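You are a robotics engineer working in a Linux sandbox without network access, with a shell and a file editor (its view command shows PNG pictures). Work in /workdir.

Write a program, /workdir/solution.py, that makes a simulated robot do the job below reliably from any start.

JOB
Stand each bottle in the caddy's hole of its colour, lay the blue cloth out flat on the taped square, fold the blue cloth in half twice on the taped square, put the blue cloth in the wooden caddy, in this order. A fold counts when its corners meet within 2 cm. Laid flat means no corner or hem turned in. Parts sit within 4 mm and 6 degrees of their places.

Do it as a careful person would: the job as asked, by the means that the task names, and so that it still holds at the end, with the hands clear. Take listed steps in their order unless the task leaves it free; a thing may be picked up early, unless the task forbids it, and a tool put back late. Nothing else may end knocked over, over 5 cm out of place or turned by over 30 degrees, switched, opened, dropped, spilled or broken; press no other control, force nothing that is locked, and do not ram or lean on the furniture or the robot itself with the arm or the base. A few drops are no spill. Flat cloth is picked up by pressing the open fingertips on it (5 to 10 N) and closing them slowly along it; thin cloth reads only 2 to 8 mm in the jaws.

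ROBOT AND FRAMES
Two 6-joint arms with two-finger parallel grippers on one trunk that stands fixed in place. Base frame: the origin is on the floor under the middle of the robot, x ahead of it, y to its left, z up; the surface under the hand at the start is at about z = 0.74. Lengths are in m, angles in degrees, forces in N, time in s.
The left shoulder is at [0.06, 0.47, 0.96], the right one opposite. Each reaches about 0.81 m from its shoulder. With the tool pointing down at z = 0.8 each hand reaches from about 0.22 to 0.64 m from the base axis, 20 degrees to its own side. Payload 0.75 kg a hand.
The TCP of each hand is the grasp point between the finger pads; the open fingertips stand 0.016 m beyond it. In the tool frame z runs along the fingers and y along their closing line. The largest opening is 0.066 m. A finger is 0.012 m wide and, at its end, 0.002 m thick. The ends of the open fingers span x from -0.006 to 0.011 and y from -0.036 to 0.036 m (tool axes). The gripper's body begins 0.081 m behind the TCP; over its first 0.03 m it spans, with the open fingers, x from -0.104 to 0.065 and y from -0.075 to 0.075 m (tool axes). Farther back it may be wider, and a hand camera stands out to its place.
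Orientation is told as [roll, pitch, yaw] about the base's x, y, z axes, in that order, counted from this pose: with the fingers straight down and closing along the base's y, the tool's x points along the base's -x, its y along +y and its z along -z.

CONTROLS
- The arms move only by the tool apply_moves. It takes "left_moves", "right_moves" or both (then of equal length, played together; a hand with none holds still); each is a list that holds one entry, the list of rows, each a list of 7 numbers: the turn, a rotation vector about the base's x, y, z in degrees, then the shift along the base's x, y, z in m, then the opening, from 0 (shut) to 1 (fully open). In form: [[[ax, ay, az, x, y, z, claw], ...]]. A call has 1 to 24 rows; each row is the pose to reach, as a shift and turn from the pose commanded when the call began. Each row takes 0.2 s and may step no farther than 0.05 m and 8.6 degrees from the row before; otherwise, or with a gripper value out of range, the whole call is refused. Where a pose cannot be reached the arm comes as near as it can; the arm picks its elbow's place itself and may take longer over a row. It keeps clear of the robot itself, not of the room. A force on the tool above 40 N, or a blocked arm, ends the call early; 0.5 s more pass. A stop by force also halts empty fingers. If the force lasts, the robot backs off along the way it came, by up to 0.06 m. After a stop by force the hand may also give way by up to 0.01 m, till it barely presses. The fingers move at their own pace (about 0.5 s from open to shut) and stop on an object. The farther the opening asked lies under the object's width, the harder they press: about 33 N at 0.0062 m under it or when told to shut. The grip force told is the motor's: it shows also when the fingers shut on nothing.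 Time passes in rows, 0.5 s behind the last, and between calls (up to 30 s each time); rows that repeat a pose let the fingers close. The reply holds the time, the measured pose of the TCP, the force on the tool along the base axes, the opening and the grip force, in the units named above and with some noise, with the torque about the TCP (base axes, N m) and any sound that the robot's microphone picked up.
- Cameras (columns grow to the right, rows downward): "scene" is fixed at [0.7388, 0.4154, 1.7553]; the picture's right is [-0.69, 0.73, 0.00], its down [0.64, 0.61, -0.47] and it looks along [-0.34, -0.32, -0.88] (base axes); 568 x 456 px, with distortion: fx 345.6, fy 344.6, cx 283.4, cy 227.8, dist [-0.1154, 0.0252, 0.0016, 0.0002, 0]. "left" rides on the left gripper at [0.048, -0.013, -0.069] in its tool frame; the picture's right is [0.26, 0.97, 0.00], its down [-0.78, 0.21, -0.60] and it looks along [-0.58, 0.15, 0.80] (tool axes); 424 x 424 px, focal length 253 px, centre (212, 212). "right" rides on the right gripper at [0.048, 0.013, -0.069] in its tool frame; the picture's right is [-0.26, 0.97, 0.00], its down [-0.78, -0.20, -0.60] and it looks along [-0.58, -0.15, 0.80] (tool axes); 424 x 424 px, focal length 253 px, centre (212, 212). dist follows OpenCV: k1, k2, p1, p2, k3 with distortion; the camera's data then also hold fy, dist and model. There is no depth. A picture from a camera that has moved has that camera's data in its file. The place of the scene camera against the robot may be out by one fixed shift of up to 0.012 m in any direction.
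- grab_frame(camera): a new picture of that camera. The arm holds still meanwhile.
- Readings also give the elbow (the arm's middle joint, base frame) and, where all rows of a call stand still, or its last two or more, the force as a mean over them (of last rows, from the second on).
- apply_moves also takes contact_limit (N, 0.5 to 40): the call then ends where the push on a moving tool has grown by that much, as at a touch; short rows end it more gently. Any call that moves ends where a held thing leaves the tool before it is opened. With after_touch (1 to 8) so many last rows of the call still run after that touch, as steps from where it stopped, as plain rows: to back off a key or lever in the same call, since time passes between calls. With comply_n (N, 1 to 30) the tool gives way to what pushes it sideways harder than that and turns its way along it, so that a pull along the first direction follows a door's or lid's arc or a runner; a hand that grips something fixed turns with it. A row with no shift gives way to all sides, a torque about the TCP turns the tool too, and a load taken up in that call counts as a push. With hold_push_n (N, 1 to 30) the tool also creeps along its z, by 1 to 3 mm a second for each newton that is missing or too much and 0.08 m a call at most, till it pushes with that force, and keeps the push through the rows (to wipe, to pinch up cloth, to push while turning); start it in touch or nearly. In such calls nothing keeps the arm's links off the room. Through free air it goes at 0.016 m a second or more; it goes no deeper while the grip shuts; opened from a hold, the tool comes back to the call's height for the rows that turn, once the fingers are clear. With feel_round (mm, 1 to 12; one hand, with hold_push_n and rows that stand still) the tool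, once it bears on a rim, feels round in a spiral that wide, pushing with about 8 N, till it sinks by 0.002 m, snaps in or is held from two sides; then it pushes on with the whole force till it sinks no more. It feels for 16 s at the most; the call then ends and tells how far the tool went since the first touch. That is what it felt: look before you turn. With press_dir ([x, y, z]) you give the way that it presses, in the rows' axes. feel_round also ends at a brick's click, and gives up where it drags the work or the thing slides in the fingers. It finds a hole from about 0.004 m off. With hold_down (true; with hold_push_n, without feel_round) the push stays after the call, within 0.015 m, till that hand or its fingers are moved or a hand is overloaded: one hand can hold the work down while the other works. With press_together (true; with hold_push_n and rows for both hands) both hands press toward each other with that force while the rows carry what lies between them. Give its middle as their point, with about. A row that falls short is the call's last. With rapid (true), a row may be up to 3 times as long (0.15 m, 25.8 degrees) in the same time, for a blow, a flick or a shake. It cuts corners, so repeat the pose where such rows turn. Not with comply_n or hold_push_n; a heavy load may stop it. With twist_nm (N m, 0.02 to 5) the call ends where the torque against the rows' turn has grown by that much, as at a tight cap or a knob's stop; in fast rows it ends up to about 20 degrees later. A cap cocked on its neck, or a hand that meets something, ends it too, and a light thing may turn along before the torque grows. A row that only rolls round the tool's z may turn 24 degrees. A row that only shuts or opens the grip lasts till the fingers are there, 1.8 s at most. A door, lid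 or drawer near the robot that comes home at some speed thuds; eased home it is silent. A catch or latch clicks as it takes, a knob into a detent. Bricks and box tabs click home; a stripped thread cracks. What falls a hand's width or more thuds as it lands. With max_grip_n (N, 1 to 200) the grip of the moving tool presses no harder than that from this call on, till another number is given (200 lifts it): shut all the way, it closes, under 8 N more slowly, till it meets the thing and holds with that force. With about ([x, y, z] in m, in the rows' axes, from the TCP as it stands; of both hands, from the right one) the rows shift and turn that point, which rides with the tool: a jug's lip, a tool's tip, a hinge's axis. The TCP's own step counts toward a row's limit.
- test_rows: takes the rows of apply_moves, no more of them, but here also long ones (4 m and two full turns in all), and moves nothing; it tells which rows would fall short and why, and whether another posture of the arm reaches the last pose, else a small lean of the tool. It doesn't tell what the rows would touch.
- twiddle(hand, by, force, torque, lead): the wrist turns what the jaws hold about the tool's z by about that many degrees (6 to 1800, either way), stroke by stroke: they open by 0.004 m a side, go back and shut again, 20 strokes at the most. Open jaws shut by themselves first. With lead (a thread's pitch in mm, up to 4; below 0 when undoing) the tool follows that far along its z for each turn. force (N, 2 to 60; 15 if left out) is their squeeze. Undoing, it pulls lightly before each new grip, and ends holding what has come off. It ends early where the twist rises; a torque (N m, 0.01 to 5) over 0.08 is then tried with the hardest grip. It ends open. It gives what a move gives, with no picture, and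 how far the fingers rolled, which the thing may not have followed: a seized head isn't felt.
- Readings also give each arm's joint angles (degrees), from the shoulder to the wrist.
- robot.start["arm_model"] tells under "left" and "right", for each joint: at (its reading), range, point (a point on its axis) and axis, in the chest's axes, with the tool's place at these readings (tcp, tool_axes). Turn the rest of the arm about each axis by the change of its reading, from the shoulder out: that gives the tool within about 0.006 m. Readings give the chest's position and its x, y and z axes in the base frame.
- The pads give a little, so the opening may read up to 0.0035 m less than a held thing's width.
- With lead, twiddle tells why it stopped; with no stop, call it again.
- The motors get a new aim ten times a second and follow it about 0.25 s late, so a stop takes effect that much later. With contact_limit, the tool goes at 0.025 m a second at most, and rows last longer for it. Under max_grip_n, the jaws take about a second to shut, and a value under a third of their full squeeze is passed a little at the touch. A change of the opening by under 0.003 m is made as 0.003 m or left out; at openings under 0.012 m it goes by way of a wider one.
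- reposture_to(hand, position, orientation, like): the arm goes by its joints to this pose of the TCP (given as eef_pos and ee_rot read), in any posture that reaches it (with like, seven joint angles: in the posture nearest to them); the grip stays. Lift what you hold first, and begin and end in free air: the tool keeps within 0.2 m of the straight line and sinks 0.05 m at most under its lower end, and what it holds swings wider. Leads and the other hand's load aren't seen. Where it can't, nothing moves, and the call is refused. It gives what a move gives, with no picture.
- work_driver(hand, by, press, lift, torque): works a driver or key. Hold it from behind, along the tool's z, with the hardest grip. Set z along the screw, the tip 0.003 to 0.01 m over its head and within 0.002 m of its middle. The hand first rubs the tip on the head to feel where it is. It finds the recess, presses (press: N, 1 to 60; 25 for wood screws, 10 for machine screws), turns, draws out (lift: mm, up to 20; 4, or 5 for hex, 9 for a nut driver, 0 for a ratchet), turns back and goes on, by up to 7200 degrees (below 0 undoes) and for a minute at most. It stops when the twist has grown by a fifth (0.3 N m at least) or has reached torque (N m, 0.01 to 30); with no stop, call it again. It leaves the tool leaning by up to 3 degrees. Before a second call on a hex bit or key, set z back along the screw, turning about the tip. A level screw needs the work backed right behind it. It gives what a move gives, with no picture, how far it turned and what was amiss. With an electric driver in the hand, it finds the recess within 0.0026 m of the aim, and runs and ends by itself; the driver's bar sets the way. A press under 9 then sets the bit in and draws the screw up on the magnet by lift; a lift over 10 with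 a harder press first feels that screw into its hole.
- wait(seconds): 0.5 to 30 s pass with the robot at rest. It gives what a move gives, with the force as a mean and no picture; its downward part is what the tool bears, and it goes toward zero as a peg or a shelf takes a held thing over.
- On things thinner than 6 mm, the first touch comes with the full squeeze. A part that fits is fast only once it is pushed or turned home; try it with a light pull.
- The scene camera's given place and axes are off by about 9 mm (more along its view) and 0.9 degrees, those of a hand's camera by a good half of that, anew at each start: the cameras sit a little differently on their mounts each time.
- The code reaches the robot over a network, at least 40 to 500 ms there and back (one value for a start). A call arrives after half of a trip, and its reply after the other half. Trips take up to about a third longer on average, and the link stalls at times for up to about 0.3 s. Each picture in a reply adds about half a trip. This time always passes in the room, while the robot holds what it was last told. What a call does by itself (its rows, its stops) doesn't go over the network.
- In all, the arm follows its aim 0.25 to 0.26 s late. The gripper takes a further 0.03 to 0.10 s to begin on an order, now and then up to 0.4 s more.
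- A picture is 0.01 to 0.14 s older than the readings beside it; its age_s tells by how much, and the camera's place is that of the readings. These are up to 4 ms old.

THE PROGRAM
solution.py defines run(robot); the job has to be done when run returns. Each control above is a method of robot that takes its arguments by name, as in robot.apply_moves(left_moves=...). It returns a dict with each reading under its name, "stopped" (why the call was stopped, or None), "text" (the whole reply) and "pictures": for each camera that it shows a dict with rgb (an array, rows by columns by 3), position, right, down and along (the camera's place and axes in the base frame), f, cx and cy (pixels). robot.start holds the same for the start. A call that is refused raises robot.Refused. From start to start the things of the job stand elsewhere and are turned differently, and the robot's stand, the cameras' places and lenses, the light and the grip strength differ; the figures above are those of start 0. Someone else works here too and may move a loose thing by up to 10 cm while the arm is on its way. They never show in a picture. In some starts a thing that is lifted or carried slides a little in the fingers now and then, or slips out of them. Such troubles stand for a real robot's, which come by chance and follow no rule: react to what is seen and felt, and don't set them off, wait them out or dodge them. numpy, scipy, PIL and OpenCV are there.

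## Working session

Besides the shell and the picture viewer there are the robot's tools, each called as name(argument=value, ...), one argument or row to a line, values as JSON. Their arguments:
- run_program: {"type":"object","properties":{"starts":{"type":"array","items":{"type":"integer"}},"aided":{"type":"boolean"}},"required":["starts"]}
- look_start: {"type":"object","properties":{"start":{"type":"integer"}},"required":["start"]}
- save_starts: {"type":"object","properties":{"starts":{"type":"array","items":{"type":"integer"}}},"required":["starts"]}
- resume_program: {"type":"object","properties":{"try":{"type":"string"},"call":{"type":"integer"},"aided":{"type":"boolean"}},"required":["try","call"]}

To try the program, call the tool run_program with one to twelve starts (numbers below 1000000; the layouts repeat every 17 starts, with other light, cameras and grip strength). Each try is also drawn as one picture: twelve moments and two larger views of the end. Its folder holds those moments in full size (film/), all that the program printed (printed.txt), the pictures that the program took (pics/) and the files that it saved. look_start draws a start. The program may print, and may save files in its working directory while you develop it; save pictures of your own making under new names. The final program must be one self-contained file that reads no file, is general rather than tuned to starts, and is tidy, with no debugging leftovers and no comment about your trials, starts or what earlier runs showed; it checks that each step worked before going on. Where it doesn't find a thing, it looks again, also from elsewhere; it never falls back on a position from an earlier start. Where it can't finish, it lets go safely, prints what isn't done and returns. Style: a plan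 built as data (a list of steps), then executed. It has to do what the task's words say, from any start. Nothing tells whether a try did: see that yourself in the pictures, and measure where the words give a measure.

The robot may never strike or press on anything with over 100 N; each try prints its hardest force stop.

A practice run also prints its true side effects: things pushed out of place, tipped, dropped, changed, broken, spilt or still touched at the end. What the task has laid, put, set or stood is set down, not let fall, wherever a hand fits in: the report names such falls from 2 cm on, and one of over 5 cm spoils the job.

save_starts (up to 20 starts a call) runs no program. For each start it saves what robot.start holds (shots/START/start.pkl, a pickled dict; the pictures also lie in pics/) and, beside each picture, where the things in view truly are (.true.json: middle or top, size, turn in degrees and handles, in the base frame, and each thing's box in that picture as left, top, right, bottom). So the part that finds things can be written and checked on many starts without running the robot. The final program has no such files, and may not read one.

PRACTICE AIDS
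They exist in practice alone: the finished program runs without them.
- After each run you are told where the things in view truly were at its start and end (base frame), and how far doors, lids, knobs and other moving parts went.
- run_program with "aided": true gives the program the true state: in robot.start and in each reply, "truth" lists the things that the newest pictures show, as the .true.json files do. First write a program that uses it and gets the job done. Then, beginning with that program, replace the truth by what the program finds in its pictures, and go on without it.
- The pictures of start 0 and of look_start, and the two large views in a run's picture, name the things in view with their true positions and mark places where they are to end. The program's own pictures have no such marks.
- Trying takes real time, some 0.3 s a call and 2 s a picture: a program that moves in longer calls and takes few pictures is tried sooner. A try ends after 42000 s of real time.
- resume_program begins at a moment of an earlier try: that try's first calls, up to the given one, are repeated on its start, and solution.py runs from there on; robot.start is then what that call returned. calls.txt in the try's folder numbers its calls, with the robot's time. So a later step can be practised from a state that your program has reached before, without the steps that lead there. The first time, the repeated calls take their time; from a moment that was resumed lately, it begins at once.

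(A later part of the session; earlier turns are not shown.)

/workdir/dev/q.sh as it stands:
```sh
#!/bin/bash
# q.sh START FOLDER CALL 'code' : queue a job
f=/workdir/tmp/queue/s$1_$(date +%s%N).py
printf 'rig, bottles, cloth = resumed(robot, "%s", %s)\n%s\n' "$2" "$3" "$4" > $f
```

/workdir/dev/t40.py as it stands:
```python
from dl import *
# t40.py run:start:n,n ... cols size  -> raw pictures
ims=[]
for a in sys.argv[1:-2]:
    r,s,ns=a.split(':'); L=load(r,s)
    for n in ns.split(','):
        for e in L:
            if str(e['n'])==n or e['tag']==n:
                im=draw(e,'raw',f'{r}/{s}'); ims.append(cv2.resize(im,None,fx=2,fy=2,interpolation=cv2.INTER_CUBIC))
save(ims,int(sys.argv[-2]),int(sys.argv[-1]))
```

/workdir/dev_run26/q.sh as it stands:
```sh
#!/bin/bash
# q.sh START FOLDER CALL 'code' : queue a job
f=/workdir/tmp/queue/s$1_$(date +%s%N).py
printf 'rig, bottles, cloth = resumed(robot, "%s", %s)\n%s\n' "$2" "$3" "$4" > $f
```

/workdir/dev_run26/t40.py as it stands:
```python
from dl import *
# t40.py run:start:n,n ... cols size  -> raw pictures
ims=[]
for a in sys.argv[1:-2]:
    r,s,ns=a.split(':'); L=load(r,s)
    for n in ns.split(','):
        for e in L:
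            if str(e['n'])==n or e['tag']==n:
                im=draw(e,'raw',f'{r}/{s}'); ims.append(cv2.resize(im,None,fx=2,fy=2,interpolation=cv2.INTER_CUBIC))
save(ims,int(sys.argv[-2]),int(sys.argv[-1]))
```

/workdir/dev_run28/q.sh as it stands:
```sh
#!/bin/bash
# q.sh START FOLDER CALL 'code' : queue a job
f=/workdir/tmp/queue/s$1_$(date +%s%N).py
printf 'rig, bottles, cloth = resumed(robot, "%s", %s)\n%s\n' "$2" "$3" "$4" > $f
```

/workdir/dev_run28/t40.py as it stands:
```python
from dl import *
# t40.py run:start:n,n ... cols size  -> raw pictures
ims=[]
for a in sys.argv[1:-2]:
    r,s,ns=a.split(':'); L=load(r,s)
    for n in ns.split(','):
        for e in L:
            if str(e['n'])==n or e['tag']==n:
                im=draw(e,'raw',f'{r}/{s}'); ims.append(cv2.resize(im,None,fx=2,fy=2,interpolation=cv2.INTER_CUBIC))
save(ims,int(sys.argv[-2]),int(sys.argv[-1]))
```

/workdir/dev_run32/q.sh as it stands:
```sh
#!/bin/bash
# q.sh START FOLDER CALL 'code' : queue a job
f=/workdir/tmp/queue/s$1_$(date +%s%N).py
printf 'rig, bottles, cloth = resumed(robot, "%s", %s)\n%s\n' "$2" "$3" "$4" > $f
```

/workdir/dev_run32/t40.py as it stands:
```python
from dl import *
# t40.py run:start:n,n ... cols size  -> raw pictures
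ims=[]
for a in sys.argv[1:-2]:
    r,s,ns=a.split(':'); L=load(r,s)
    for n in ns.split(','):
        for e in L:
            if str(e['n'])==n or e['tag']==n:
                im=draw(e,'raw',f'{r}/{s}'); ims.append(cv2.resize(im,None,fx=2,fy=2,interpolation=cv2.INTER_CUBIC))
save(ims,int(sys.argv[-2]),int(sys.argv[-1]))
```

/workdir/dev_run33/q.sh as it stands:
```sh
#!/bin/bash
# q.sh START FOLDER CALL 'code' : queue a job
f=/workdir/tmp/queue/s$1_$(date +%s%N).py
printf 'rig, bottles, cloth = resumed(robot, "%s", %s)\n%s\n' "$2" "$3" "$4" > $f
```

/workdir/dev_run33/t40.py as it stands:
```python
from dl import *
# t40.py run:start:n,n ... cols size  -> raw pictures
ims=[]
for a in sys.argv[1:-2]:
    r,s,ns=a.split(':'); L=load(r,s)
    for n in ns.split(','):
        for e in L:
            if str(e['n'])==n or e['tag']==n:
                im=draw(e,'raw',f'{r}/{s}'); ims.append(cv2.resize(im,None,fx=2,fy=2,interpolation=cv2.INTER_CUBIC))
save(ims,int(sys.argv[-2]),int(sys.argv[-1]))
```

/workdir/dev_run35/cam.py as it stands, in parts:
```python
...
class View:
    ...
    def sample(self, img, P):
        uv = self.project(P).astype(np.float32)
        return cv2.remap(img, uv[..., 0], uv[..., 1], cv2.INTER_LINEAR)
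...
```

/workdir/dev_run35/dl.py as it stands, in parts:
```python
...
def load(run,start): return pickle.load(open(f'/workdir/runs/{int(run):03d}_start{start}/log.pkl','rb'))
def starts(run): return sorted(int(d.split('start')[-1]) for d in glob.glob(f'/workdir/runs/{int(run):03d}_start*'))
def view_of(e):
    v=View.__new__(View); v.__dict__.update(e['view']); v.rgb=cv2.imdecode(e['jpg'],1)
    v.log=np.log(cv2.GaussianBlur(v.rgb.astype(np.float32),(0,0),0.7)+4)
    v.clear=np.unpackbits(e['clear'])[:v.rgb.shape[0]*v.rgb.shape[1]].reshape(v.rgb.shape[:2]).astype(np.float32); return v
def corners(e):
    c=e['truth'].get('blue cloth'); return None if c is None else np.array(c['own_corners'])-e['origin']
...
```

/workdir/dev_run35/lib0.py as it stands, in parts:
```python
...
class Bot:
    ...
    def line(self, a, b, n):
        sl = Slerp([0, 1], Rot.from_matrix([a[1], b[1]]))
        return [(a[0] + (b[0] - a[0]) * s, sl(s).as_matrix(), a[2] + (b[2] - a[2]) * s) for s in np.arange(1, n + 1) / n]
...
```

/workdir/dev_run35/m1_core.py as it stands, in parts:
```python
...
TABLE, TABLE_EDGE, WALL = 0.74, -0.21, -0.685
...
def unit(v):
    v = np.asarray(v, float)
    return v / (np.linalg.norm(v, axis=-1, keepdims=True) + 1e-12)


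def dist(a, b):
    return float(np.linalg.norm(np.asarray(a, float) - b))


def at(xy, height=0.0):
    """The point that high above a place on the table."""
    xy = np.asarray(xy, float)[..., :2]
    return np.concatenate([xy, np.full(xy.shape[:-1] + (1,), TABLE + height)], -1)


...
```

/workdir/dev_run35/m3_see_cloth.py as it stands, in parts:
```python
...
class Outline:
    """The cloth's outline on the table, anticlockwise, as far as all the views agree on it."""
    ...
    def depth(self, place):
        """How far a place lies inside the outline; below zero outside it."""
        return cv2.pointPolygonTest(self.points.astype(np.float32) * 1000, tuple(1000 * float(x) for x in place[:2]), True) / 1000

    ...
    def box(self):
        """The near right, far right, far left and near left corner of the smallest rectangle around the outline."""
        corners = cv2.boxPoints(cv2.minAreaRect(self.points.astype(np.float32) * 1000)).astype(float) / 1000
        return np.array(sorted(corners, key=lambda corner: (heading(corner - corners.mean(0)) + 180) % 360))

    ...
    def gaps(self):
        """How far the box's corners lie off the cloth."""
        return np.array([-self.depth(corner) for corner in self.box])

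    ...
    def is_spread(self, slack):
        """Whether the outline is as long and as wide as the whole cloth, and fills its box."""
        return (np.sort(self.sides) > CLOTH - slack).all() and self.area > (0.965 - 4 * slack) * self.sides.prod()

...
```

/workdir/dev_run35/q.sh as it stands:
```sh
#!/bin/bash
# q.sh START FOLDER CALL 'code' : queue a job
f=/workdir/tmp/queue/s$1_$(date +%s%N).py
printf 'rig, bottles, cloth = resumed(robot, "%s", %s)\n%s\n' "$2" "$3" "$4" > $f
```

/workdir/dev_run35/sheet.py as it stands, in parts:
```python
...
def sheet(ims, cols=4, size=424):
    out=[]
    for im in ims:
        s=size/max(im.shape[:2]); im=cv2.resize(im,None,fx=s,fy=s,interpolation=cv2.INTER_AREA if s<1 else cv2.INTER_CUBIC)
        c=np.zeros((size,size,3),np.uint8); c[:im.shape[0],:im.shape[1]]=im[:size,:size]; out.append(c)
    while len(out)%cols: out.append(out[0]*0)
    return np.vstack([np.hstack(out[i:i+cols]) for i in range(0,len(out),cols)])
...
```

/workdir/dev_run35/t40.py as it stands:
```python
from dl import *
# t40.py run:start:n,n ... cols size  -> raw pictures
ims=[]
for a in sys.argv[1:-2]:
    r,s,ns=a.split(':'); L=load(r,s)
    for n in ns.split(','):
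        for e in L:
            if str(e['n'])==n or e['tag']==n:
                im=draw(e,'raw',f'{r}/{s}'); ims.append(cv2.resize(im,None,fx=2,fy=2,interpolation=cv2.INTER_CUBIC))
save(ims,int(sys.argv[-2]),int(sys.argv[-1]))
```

```bash
cd /workdir/dev; d=$(ls -d ../runs/*_start66 | tail -1); echo $d; cut -c1-200 $d/out.txt | tail -12; r=$(basename $d | cut -c1-3); python3 t40.py $r:66:open,shut,hang 3 600
```

```text
../runs/039_start66
[0 t=189.3] JOB 22:23:48 rig, bottles, cloth = resumed(robot, "034_start66", 115) ; tent_fold(cloth, h=0.06, hl=0.025, d=0.096, w=0.052, inset=0.009, lay=False)
[4 t=191.7] SURVEY open 0.53 [[-162, -128, 1], [-62, 128, 1], [-60, 123, 19], [-162, -128, 4]] area 0.49 [[129, 278], -22, [8, 7, 4, 5]]
[4 t=191.7] SPINE [-0.114  0.002] [ 0.006 -0.046] -22 True [[-162, -128, 1], [-62, 128, 1], [-60, 123, 19], [-162, -128, 4]]
[7 t=198.9]    edge shift right [-0.002]
[8 t=200.7]       settle {'right': [-0.7, 0.0, 0.8]}
[10 t=202.8] press {'right': 7.0} {'right': ([-2.8, -2.7, 11.6], np.float64(0.0024))}
[12 t=206.9]    shut right lean -8 op 3.6 grip 15.4 off [0.1 2.2 2.4] slid [1.  0.9] F 11.6 11.3
[15 t=211.2]       settle {'left': [0.4, -0.1, 1.5]}
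[16 t=211.2] OPEN [[-122, -124, 1], [-36, 101, 1], [-35, 95, 18], [-122, -124, 4]] [241, 236, 3, 18, 241, 236] 0.0036 [ 0.4 -0.1  1.5] [-3.6  7.5  2.3]
[19 t=215.5] SHUT [[-126, -103, 1], [-49, 88, 1], [-49, 83, 17], [-125, -102, 4]] [206, 202, 3, 17, 205, 200] 0.0048 15.1
[22 t=221.1] HANG [[-239, 59, 33], [-237, 56, 34], [-222, 65, 42], [-247, 59, 45]] [4, 20, 14, 19, 15, 26] 0.0048 0.0036
[22 t=221.1] real seconds 307
```

View /workdir/tmp/sheet.png

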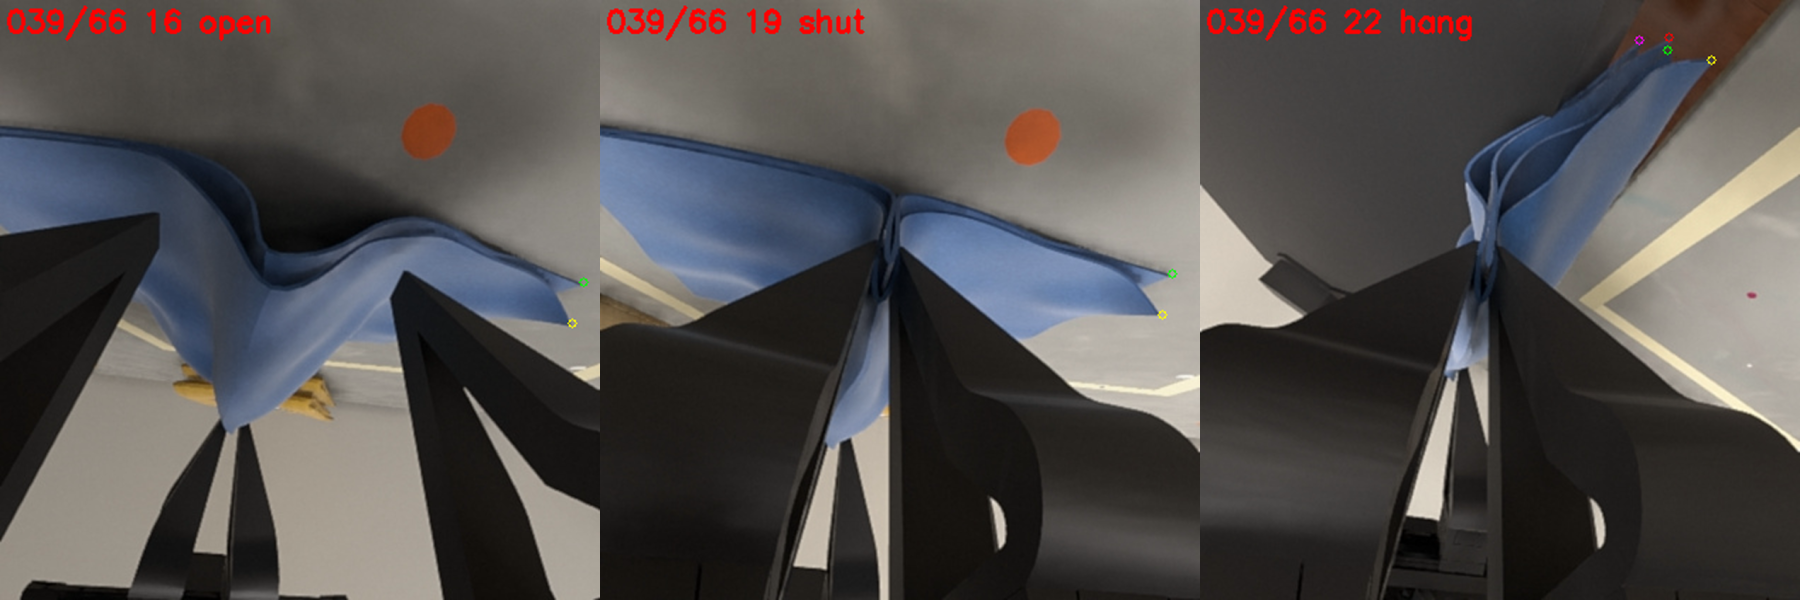

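```bash
cd /workdir/dev; ./q.sh 66 034_start66 115 'tent_fold(cloth, h=0.055, hl=0.011, d=0.096, w=0.052, inset=0.009)'
```

```text
(no output)
```

resume_program(
  try="034_start66",
  call=115,
  aided=true,
)

```text
start 66: the program ran to its end; ended at 238 s after 29 calls; force stops 0; side effects: none; picture: runs/040_start66/film.png
truly, at the start (base frame, m): white squeeze bottle middle [0.272, -0.4, 0.794], turned -113.0 degrees; violet squeeze bottle middle [0.293, -0.238, 0.794], turned -23.0 degrees; teal squeeze bottle middle [0.356, -0.541, 0.794], turned 86.0 degrees; black squeeze bottle middle [0.291, -0.303, 0.794], turned 178.0 degrees; blue cloth middle [0.6, 0.326, 0.761], its own corners [[0.62, 0.335, 0.741], [0.66, 0.24, 0.766], [0.644, 0.33, 0.785], [0.509, 0.393, 0.741]], 25% lying open; taped square top [0.432, 0.0, 0.74], turned -90.0 degrees; wooden caddy top [0.475, -0.35, 0.745], turned -90.0 degrees; wooden caddy middle [0.447, -0.35, 0.756], turned -90.0 degrees; yellow t-shirt middle [0.367, 0.338, 0.762], its own corners (two of the hem, then the upper outer ends) [[0.344, 0.389, 0.743], [0.373, 0.334, 0.742], [0.305, 0.306, 0.741], [0.482, 0.382, 0.741]], the middle of its top edge [0.402, 0.293, 0.742], 22% lying open
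truly, at the end (base frame, m): white squeeze bottle middle [0.272, -0.4, 0.794], turned -113.0 degrees; violet squeeze bottle middle [0.293, -0.238, 0.794], turned -23.0 degrees; teal squeeze bottle middle [0.356, -0.541, 0.794], turned 86.0 degrees; black squeeze bottle middle [0.291, -0.303, 0.794], turned 178.0 degrees; blue cloth middle [0.388, 0.008, 0.746], its own corners [[0.325, 0.069, 0.742], [0.334, 0.067, 0.741], [0.345, 0.081, 0.741], [0.331, 0.07, 0.747]], 27% lying open; taped square top [0.432, 0.0, 0.74], turned -90.0 degrees; wooden caddy top [0.475, -0.35, 0.745], turned -90.0 degrees; yellow t-shirt middle [0.367, 0.338, 0.762], its own corners (two of the hem, then the upper outer ends) [[0.344, 0.389, 0.743], [0.373, 0.334, 0.742], [0.305, 0.306, 0.741], [0.482, 0.382, 0.741]], the middle of its top edge [0.402, 0.293, 0.742], 22% lying open; wooden caddy middle [0.447, -0.35, 0.756], turned -90.0 degrees
```

```bash
cd /workdir/dev; d=$(ls -d ../runs/*_start66 | tail -1); echo $d; cut -c1-200 $d/out.txt | tail -14; r=$(basename $d | cut -c1-3); python3 t40.py $r:66:open,shut,hang,surveyl,surveyr 4 450
```

```text
../runs/040_start66
[7 t=198.9]    edge shift right [-0.002]
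[8 t=200.7]       settle {'right': [-0.7, 0.6, 1.1]}
[10 t=202.8] press {'right': 7.0} {'right': ([6.3, 4.9, 17.8], np.float64(0.0019))}
[11 t=204.0] press {'right': 1.0} {'right': ([-8.6, -8.7, 8.4], np.float64(0.0021))}
[13 t=207.7]    shut right lean -8 op 3.4 grip 15.2 off [-0.1  0.2  2.1] slid [-0.1  0.5] F 8.4 8.2
[16 t=212.5]       settle {'left': [-0.1, 0.4, 0.2]}
[17 t=212.5] OPEN [[-129, -125, 1], [-37, 100, 1], [-36, 95, 18], [-128, -125, 4]] [243, 239, 3, 18, 243, 239] 0.0034 [-0.1  0.4  0.2] [-3.7  6.4  2.6]
[20 t=217.3] SHUT [[-133, -101, 1], [-49, 89, 1], [-48, 85, 15], [-131, -99, 4]] [208, 205, 4, 15, 205, 202] 0.0042 15.3
[23 t=222.9] HANG [[-246, 73, 56], [-241, 51, 50], [-236, 75, 63], [-254, 68, 67]] [23, 12, 14, 28, 27, 20] 0.0042 0.0036
[24 t=228.5]    set [[-107, 70, 3], [-97, 67, 2], [-87, 81, 1], [-98, 71, 8]] [10, 23, 10, 17, 7, 16] tilt [[-21.0, -32.0], [-21.0, 11.0]]
[29 t=237.7] SURVEY open 0.27 [[-107, 69, 2], [-98, 67, 1], [-87, 81, 1], [-101, 70, 7]] area 0.25 [[143, 134], -6, [4, 8, 13, 14]]
[29 t=237.7]    excess [2, 2] [5.9 6.1] fill 0.925 gaps [ 4.  8. 13. 14.]
[29 t=237.7] QUARTERED False [9, 23, 8, 18, 7, 19]
[29 t=237.7] real seconds 287
```

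View /workdir/tmp/sheet.png

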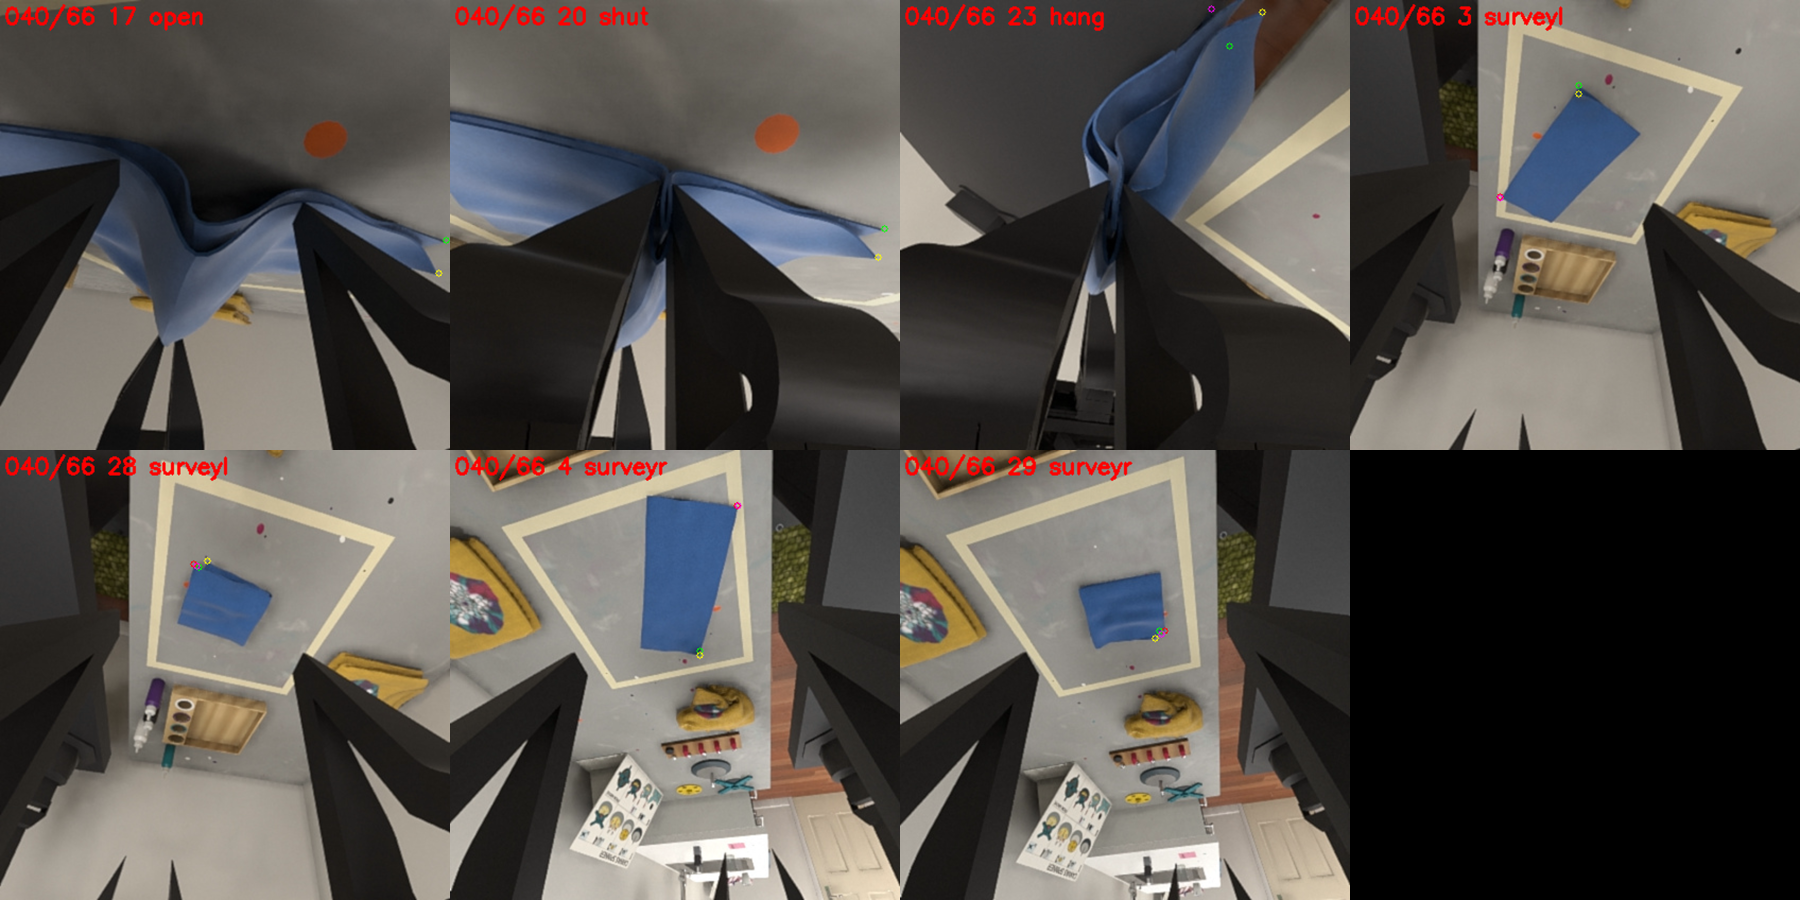

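```bash
cd /workdir/dev; cat dl.py | head -60; cat t71.py | head -40
```

```text
"""offline helpers: load logged views, make sheets"""
import pickle,sys,glob,os
os.chdir('/workdir/dev')
for _p in sorted(glob.glob('m[0-9]_*.py')): exec(compile(open(_p).read(),_p,'exec'))
from sheet import sheet
def say(*a):
    if VERBOSE: print(*a)
VERBOSE=bool(os.environ.get('V'))
np.set_printoptions(suppress=True,linewidth=200,precision=4)
def load(run,start): return pickle.load(open(f'/workdir/runs/{int(run):03d}_start{start}/log.pkl','rb'))
def starts(run): return sorted(int(d.split('start')[-1]) for d in glob.glob(f'/workdir/runs/{int(run):03d}_start*'))
def view_of(e):
    v=View.__new__(View); v.__dict__.update(e['view']); v.rgb=cv2.imdecode(e['jpg'],1)
    v.log=np.log(cv2.GaussianBlur(v.rgb.astype(np.float32),(0,0),0.7)+4)
    v.clear=np.unpackbits(e['clear'])[:v.rgb.shape[0]*v.rgb.shape[1]].reshape(v.rgb.shape[:2]).astype(np.float32); return v
def corners(e):
    c=e['truth'].get('blue cloth'); return None if c is None else np.array(c['own_corners'])-e['origin']
def plan_image(v,half=0.26,cell=0.0013,centre=(0,0),h=0.003):
    g=np.arange(half,-half,-cell); P=at(np.stack(np.meshgrid(g+centre[0],g+centre[1],indexing='ij'),-1),h)
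    return v.sample(v.rgb,P), (lambda p:(int((half+centre[1]-p[1])/cell),int((half+centre[0]-p[0])/cell)))
def draw(e,mode='raw',label='',marks=True):
    v=view_of(e); c=corners(e)
    if mode=='plan':
        im,px=plan_image(v); pts=[] if c is None else [px(v.hit(v.project(p),0.003)) for p in c]
    else:
        im=v.rgb; pts=[] if c is None else [tuple(int(x) for x in np.clip(v.project(p),-999,999)) for p in c]
    im=np.ascontiguousarray(im[...,::-1])
    if marks:
        for i,p in enumerate(pts): cv2.circle(im,p,3,[(0,0,255),(0,255,0),(0,255,255),(255,0,255)][i],1)
    if mode=='raw' and e['cam']!='scene': im=np.ascontiguousarray(im[::-1,::-1]) if False else im
    if mode=='zoom' and c is not None:
        m=np.mean(pts,0).astype(int); r=90 if e['cam']=='scene' else 150
        im=cv2.resize(cv2.getRectSubPix(im,(2*r,2*r),(float(m[0]),float(m[1]))),(400,400),interpolation=cv2.INTER_CUBIC)
    cv2.putText(im,f"{label} {e['n']} {e['tag']}",(4,22),0,0.7,(0,0,255),2); return im
def draw_outline(es,label='',half=0.26,cell=0.0013,centre=(0,0),o=None):
    vs=[view_of(e) for e in es]; o=o or Outline(vs); im,px=plan_image(vs[0],half,cell,centre); im=np.ascontiguousarray(im[...,::-1])
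    if len(vs)>1:
        im2=plan_image(vs[1],half,cell,centre)[0][...,::-1]; g=np.arange(half,-half,-cell); P=at(np.stack(np.meshgrid(g+centre[0],g+centre[1],indexing='ij'),-1))
        bad=vs[0].sample(vs[0].clear,P)<0.99; im[bad]=im2[bad]
    if o.found:
        for p,t in zip(o.points[::2],o.true_edge[::2]): cv2.circle(im,px(p),0,(255,255,255) if t else (0,0,255))
        for v in o.vertices:
            cv2.line(im,px(v.place),px(v.place+0.015*v.outward),(0,255,255),1); cv2.putText(im,f"{v.angle:.0f}/{v.unlike_corner:.1f}",px(v.place+0.03*v.outward+[0,0.03]),0,0.42,(0,255,255),1)
    c=corners(es[0])
    if c is not None:
        for i,p in enumerate(c): cv2.circle(im,px(p),3,[(0,0,255),(0,255,0),(0,160,255),(255,0,255)][i],1)
    cv2.putText(im,f"{label} {es[0]['n']} {es[0]['tag']}",(4,18),0,0.6,(0,0,255),2); return im
def save(ims,cols,size,name='sheet'): cv2.imwrite(f'/workdir/tmp/{name}.png',sheet(ims,cols,size))
if __name__=='__main__':
    # dl.py RUN starts|all tag[:mode],tag[:mode] cols size
    run=sys.argv[1]; ss=starts(run) if sys.argv[2]=='all' else sys.argv[2].split(','); ims=[]
    for s in ss:
        L=load(run,s)
        for t in sys.argv[3].split(','):
            t,_,mode=t.partition(':'); es=[e for e in L if t=='all' or e['tag']==t or (t.endswith('*') and e['tag'].startswith(t[:-1]))]
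            ims+=[draw(e,mode or 'raw',f's{s}') for e in es] or [np.zeros((9,9,3),np.uint8)]
    save(ims,int(sys.argv[4]),int(sys.argv[5]))
"""timeline of pinches near each own corner and the corner's defect in flat surveys"""
import sys,re,glob,ast,numpy as np
def C(l): return np.array(ast.literal_eval(re.search(r'\[\[.*?\]\]',l).group(0)),float)
for f in sorted(glob.glob(f'/workdir/runs/{sys.argv[1]}_start*/out.txt')):
    T=[[] for _ in range(4)]; kind=''
    for l in open(f):
        if 'SPREAD' in l: kind='h' if 'SPREAD 16' in l else 'H'
        for k,c in (('OPEN UP','t'),('FETCH','f'),('FOLD 1','F'),('FOLD 2','F'),('STOW','F')):
            if k in l: kind=c
        if 'FOLD 1' in l:
            for t in T: t.append('|')
        if ' hold ' in l and 'corners at [' in l and kind in 'hHtf':
            d=ast.literal_eval(l.split('corners at ')[1]); 
            for i in range(4):
                s=f'{kind}{d[i]}'
                if d[i]<55 and not (kind=='t' and T[i] and T[i][-1][0]=='t' and abs(int(T[i][-1][1:])-d[i])<4): T[i].append(s)
        if 'SURVEY' in l and float(l.split('open ')[1].split()[0])>0.96:
            c=C(l); s,sk,g=ast.literal_eval(l.split('area')[1].split(None,1)[1]); m=c.mean(0)
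            box=np.argsort((np.degrees(np.arctan2(c[:,1]-m[1],c[:,0]-m[0]))+180)%360)
            face='+' if np.cross(c[1]-c[0],c[2]-c[1])[2]>0 else '-'
            for j,i in enumerate(box): T[i].append(f'({face}{g[j]},{int(c[i,2])})')
    print(f.split('/')[-2])
    for t in T: print('   ',' '.join(t))
```

```bash
cd /workdir/dev; cat > t82.py <<'E'
"""cache of nearly flat survey pairs"""
from dl import *
out=[]
for run in (26,28,33,34,35):
    for s in starts(run):
        try: L=load(run,s)
        except Exception: continue
        for a,b in zip(L,L[1:]):
            if a['tag']=='surveyl' and b['tag']=='surveyr' and b['truth'].get('blue cloth',{}).get('lies_open',0)>0.88:
                keep=lambda e:{k:e[k] for k in ('n','t','cam','tag','jpg','view','clear','origin')}|dict(truth={'blue cloth':e['truth']['blue cloth']})
                out.append((run,s,keep(a),keep(b)))
pickle.dump(out,open('../tmp/flats.pkl','wb')); print(len(out))
E
python3 t82.py; cat > t83.py <<'E'
from dl import *
rows=[]
for run,s,a,b in pickle.load(open('../tmp/flats.pkl','rb')):
    vs=[view_of(a),view_of(b)]; o=Outline(vs)
    if not o.found or not o.is_spread(0.015): continue
    C=corners(b); singles=[Outline([v]) for v in vs]
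    for k in range(4):
        apex,outward=o.apex(k); i=int(np.argmin(np.linalg.norm(C[:,:2]-o.box[k],axis=1)))
        over=[];seen=[];tip=[]
        for v,so in zip(vs,singles):
            near=so.points[np.linalg.norm(so.points-apex,axis=1)<0.04]
            seen.append(float(v.sample(v.clear,at(apex+0.012*np.array([[1,1],[1,-1],[-1,1],[-1,-1]]))).min()))
            over.append(max([-o.depth(p) for p in near],default=0)*1000)
            tip.append(-so.depth(apex)*1000)
        rows.append(dict(run=run,s=s,n=b['n'],k=k,z=(C[i,2]-TABLE)*1000,back=float((apex-C[i,:2])@outward)*1000,off=dist(apex,C[i,:2])*1000,gap=o.gaps[k]*1000,blunt=-o.depth(apex)*1000,over=over,seen=seen,tip=tip))
pickle.dump(rows,open('../tmp/cornerrows.pkl','wb')); print(len(rows))
E
time python3 t83.py; python3 - <<'E'
import pickle,numpy as np,cv2
R=pickle.load(open('/workdir/tmp/cornerrows.pkl','rb'))
im=np.full((900,1800,3),255,np.uint8)
for j,(f,sc) in enumerate(((lambda r:max(r['over']),20),(lambda r:r['blunt'],20))):
    for t in range(0,45,5):
        cv2.line(im,(j*900+40+t*sc,0),(j*900+40+t*sc,860),(220,220,220)); cv2.putText(im,str(t),(j*900+35+t*sc,885),0,.5,(0,0,0))
        cv2.line(im,(j*900+40,860-t*25),(j*900+880,860-t*25),(220,220,220)); cv2.putText(im,str(t),(j*900+5,865-t*25),0,.5,(0,0,0))
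    for r in R:
        c=(0,0,255) if min(r['seen'])<.99 else (255,0,0) if r['off']>15 else (0,150,0)
        cv2.circle(im,(int(j*900+40+f(r)*sc),int(860-r['z']*25)),3,c,1)
cv2.imwrite('/workdir/tmp/sheet.png',im)
E
```

```text
312
1224
real	0m52.524s
user	0m42.647s
sys	0m9.826s
```

View /workdir/tmp/sheet.png

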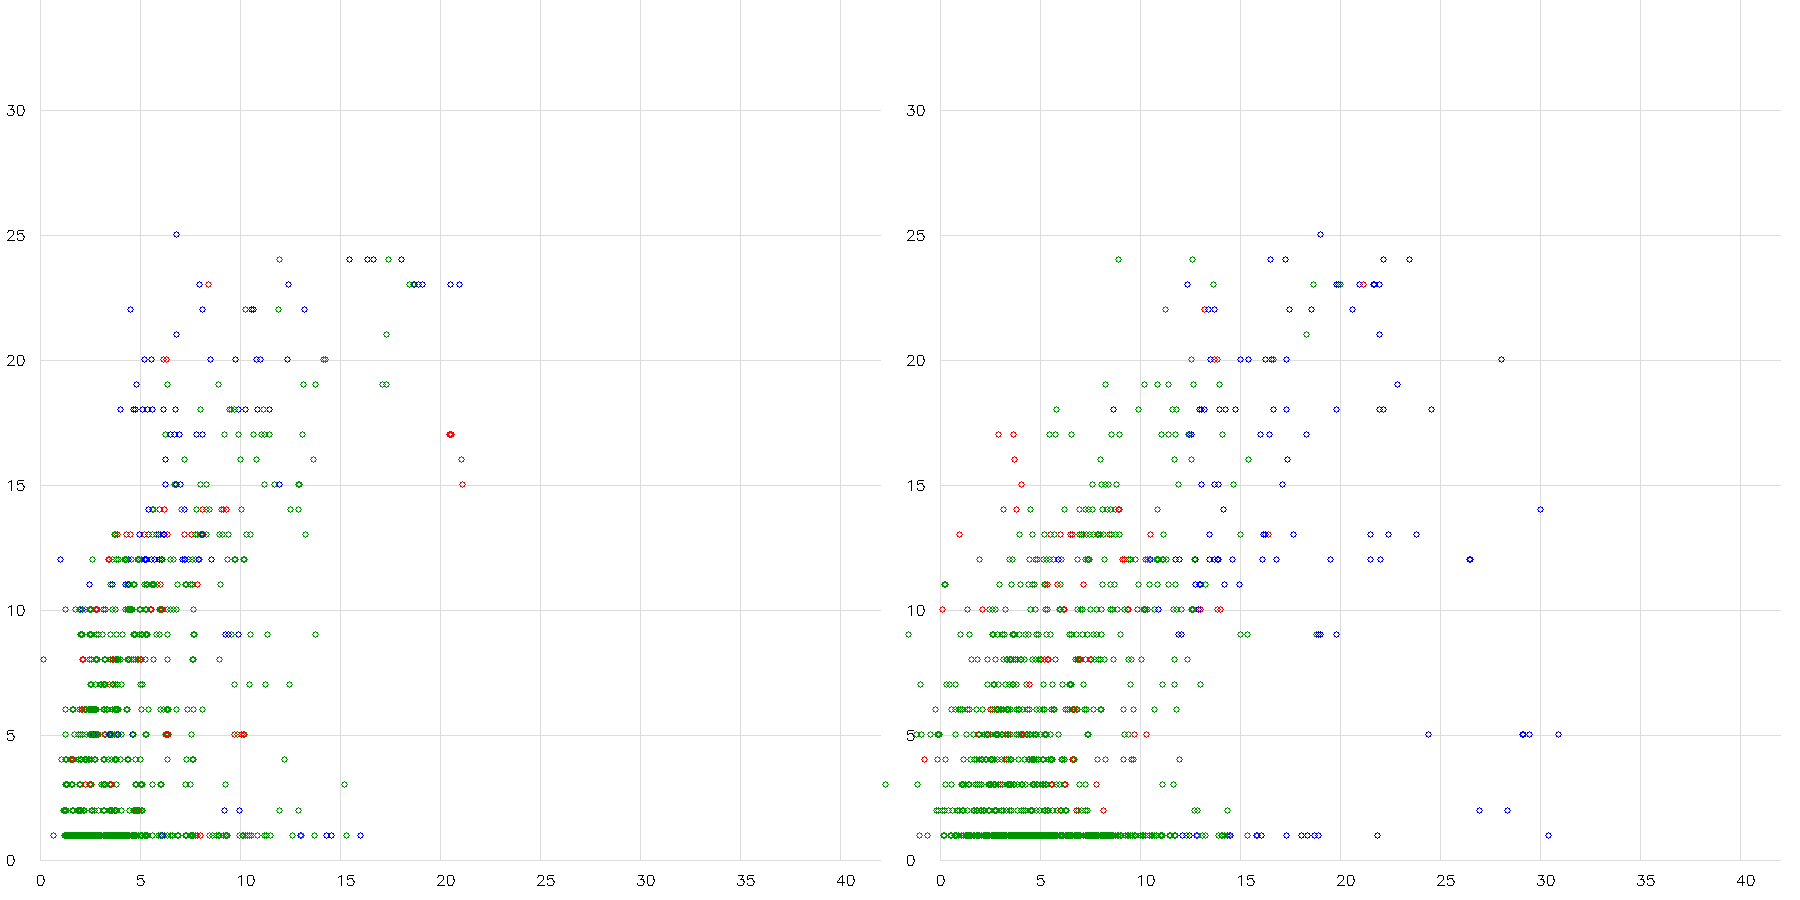

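```bash
cd /workdir/dev; cat > t84.py <<'E'
from dl import *
rows=[]
for s in starts(35):
    L=load(35,s)
    for j,e in enumerate(L):
        if e['tag']=='inside':
            v=view_of(e); apex,outward=e['corner']; C=corners(e); i=int(np.argmin(np.linalg.norm(C[:,:2]-apex,axis=1)))
            sv=[x for x in L[:j] if x['tag'] in('surveyl','surveyr')][-2:]; o=Outline([view_of(x) for x in sv])
            low=Outline([v],apex,0.1)
            way=unit(apex-v.p[:2]); el=(v.p[2]-TABLE)/dist(apex,v.p[:2])
            near=low.points[low.true_edge]
            reach=((near-apex)@outward).max()
            blunt=-o.depth(apex)
            rows.append((round((C[i,2]-TABLE)*1000),round(float((apex-C[i,:2])@outward)*1000),round(blunt*1000),round(reach*1000),round(float((reach+0.6*blunt)*el/(way@outward))*1000+2,1),round(float(way@outward),2),s))
for r in sorted(rows): print(*r,end=' | ')
E
python3 t84.py
```

```text
1 -3 2 0 2.5 1.0 86 | 1 -3 3 -2 2.0 1.0 81 | 1 -1 5 -5 1.1 0.95 84 | 1 0 4 -3 1.5 1.0 82 | 1 1 6 -5 0.9 0.95 77 | 1 2 8 -8 0.1 1.0 76 | 1 4 9 6 8.3 0.95 78 | 1 5 9 1 5.7 1.0 78 | 1 6 6 4 6.6 0.95 84 | 1 6 14 -12 0.1 0.98 76 | 1 7 8 4 6.9 0.94 79 | 1 8 7 14 12.0 1.0 78 | 1 8 11 2 6.8 0.96 80 | 1 10 11 2 6.8 0.94 82 | 2 1 4 -2 2.1 1.0 76 | 2 52 26 -5 8.0 1.0 82 | 4 -2 2 0 2.7 1.0 77 | 4 2 6 -1 3.2 0.95 83 | 4 5 7 6 7.2 1.0 86 | 5 2 4 1 4.1 1.0 77 | 5 57 29 -21 0.1 0.98 84 | 8 3 4 6 6.3 1.0 83 | 9 2 4 6 7.5 0.95 83 | 9 14 15 -5 4.4 0.97 78 | 9 16 19 -3 7.1 1.0 82 | 10 -1 2 17 11.7 1.0 87 | 10 1 3 15 10.8 1.0 84 | 10 6 9 5 8.0 0.95 87 | 10 8 9 4 7.6 0.95 76 | 10 9 10 5 7.6 0.95 83 | 10 12 9 1 5.5 1.0 83 | 10 13 13 0 6.3 0.94 83 | 10 14 10 -2 4.5 1.0 82 | 10 15 12 -4 4.2 0.94 79 | 11 6 7 8 8.6 1.0 87 | 11 15 13 -4 4.6 0.94 80 | 12 1 5 13 11.4 0.94 86 | 12 7 10 9 10.2 0.95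 77 | 12 11 11 2 7.3 0.85 87 | 12 14 9 0 5.0 0.91 79 | 12 18 12 -1 5.4 1.0 85 | 12 21 13 4 7.9 1.0 84 | 12 41 14 -2 5.7 0.89 79 | 12 48 21 -4 6.5 1.0 80 | 13 1 4 18 14.4 0.95 78 | 13 5 8 15 12.5 1.0 81 | 13 7 7 12 10.8 1.0 77 | 13 8 8 12 11.4 1.0 78 | 13 10 8 11 10.0 1.0 80 | 13 42 19 1 7.9 1.0 80 | 14 1 2 18 13.0 1.0 85 | 14 9 7 12 10.3 1.0 87 | 15 -4 4 28 18.2 1.0 77 | 15 4 8 21 16.1 0.94 83 | 18 14 13 15 15.0 1.0 82 | 18 23 13 9 10.7 1.0 78 | 18 40 24 -4 8.0 1.0 83 | 19 13 11 18 15.8 1.0 76 | 20 18 17 17 16.9 0.95 78 | 20 21 15 11 13.5 1.0 77 | 20 23 17 12 13.7 0.98 76 | 22 17 14 18 17.3 1.0 83 | 23 13 18 24 22.7 0.95 76 | 23 15 14 27 20.2 1.0 81 | 24 10 9 27 21.8 0.98 84 | 24 17 17 25 21.8 1.0 82 | 
```

```bash
cd /workdir/runs; for s in 79 80 83; do grep -E "CORNER|IRONED|COUNTERED|   dab|   cb[01]" 035_start$s/out.txt | python3 -c "
import sys,re,ast
i=None;show=False
for l in sys.stdin:
    if 'CORNER' in l:
        d=ast.literal_eval(l[l.index('{'):]); i=d['i']; show=d['back']>=30
    if show:
        m=re.search(r'\[\[.*?\]\]',l)
        print($s, l.split(']')[1].split()[0], ast.literal_eval(m.group(0))[i] if m else l[l.index('{'):].strip())
"; done
```

```text
79 CORNER {'k': 2, 'i': 1, 'gap': 49, 'back': 41, 'z': 12}
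79 dab [113, 116, 12]
79 IRONED {'k': 2, 'i': 1, 'gap': 47, 'back': 43, 'z': 12}
79 cb0 [117, 124, 7]
79 cb1 [118, 124, 10]
79 COUNTERED {'k': 2, 'i': 1, 'gap': 48, 'back': 36, 'z': 12}
80 CORNER {'k': 1, 'i': 1, 'gap': 47, 'back': 42, 'z': 13}
80 dab [101, -139, 12]
80 IRONED {'k': 1, 'i': 1, 'gap': 42, 'back': 50, 'z': 12}
80 cb0 [111, -145, 12]
80 cb1 [115, -149, 12]
80 COUNTERED {'k': 1, 'i': 1, 'gap': 40, 'back': 50, 'z': 14}
80 CORNER {'k': 1, 'i': 1, 'gap': 45, 'back': 48, 'z': 12}
80 dab [86, -112, 12]
80 IRONED {'k': 1, 'i': 1, 'gap': 44, 'back': 49, 'z': 12}
80 cb0 [94, -116, 12]
80 cb1 [96, -118, 12]
80 COUNTERED {'k': 1, 'i': 1, 'gap': 42, 'back': 48, 'z': 13}
83 CORNER {'k': 2, 'i': 3, 'gap': 30, 'back': 40, 'z': 18}
83 dab [101, 103, 23]
83 IRONED {'k': 2, 'i': 3, 'gap': 28, 'back': 40, 'z': 19}
83 cb0 [116, 112, 20]
83 cb1 [119, 114, 20]
83 COUNTERED {'k': 2, 'i': 3, 'gap': 25, 'back': 31, 'z': 23}
```

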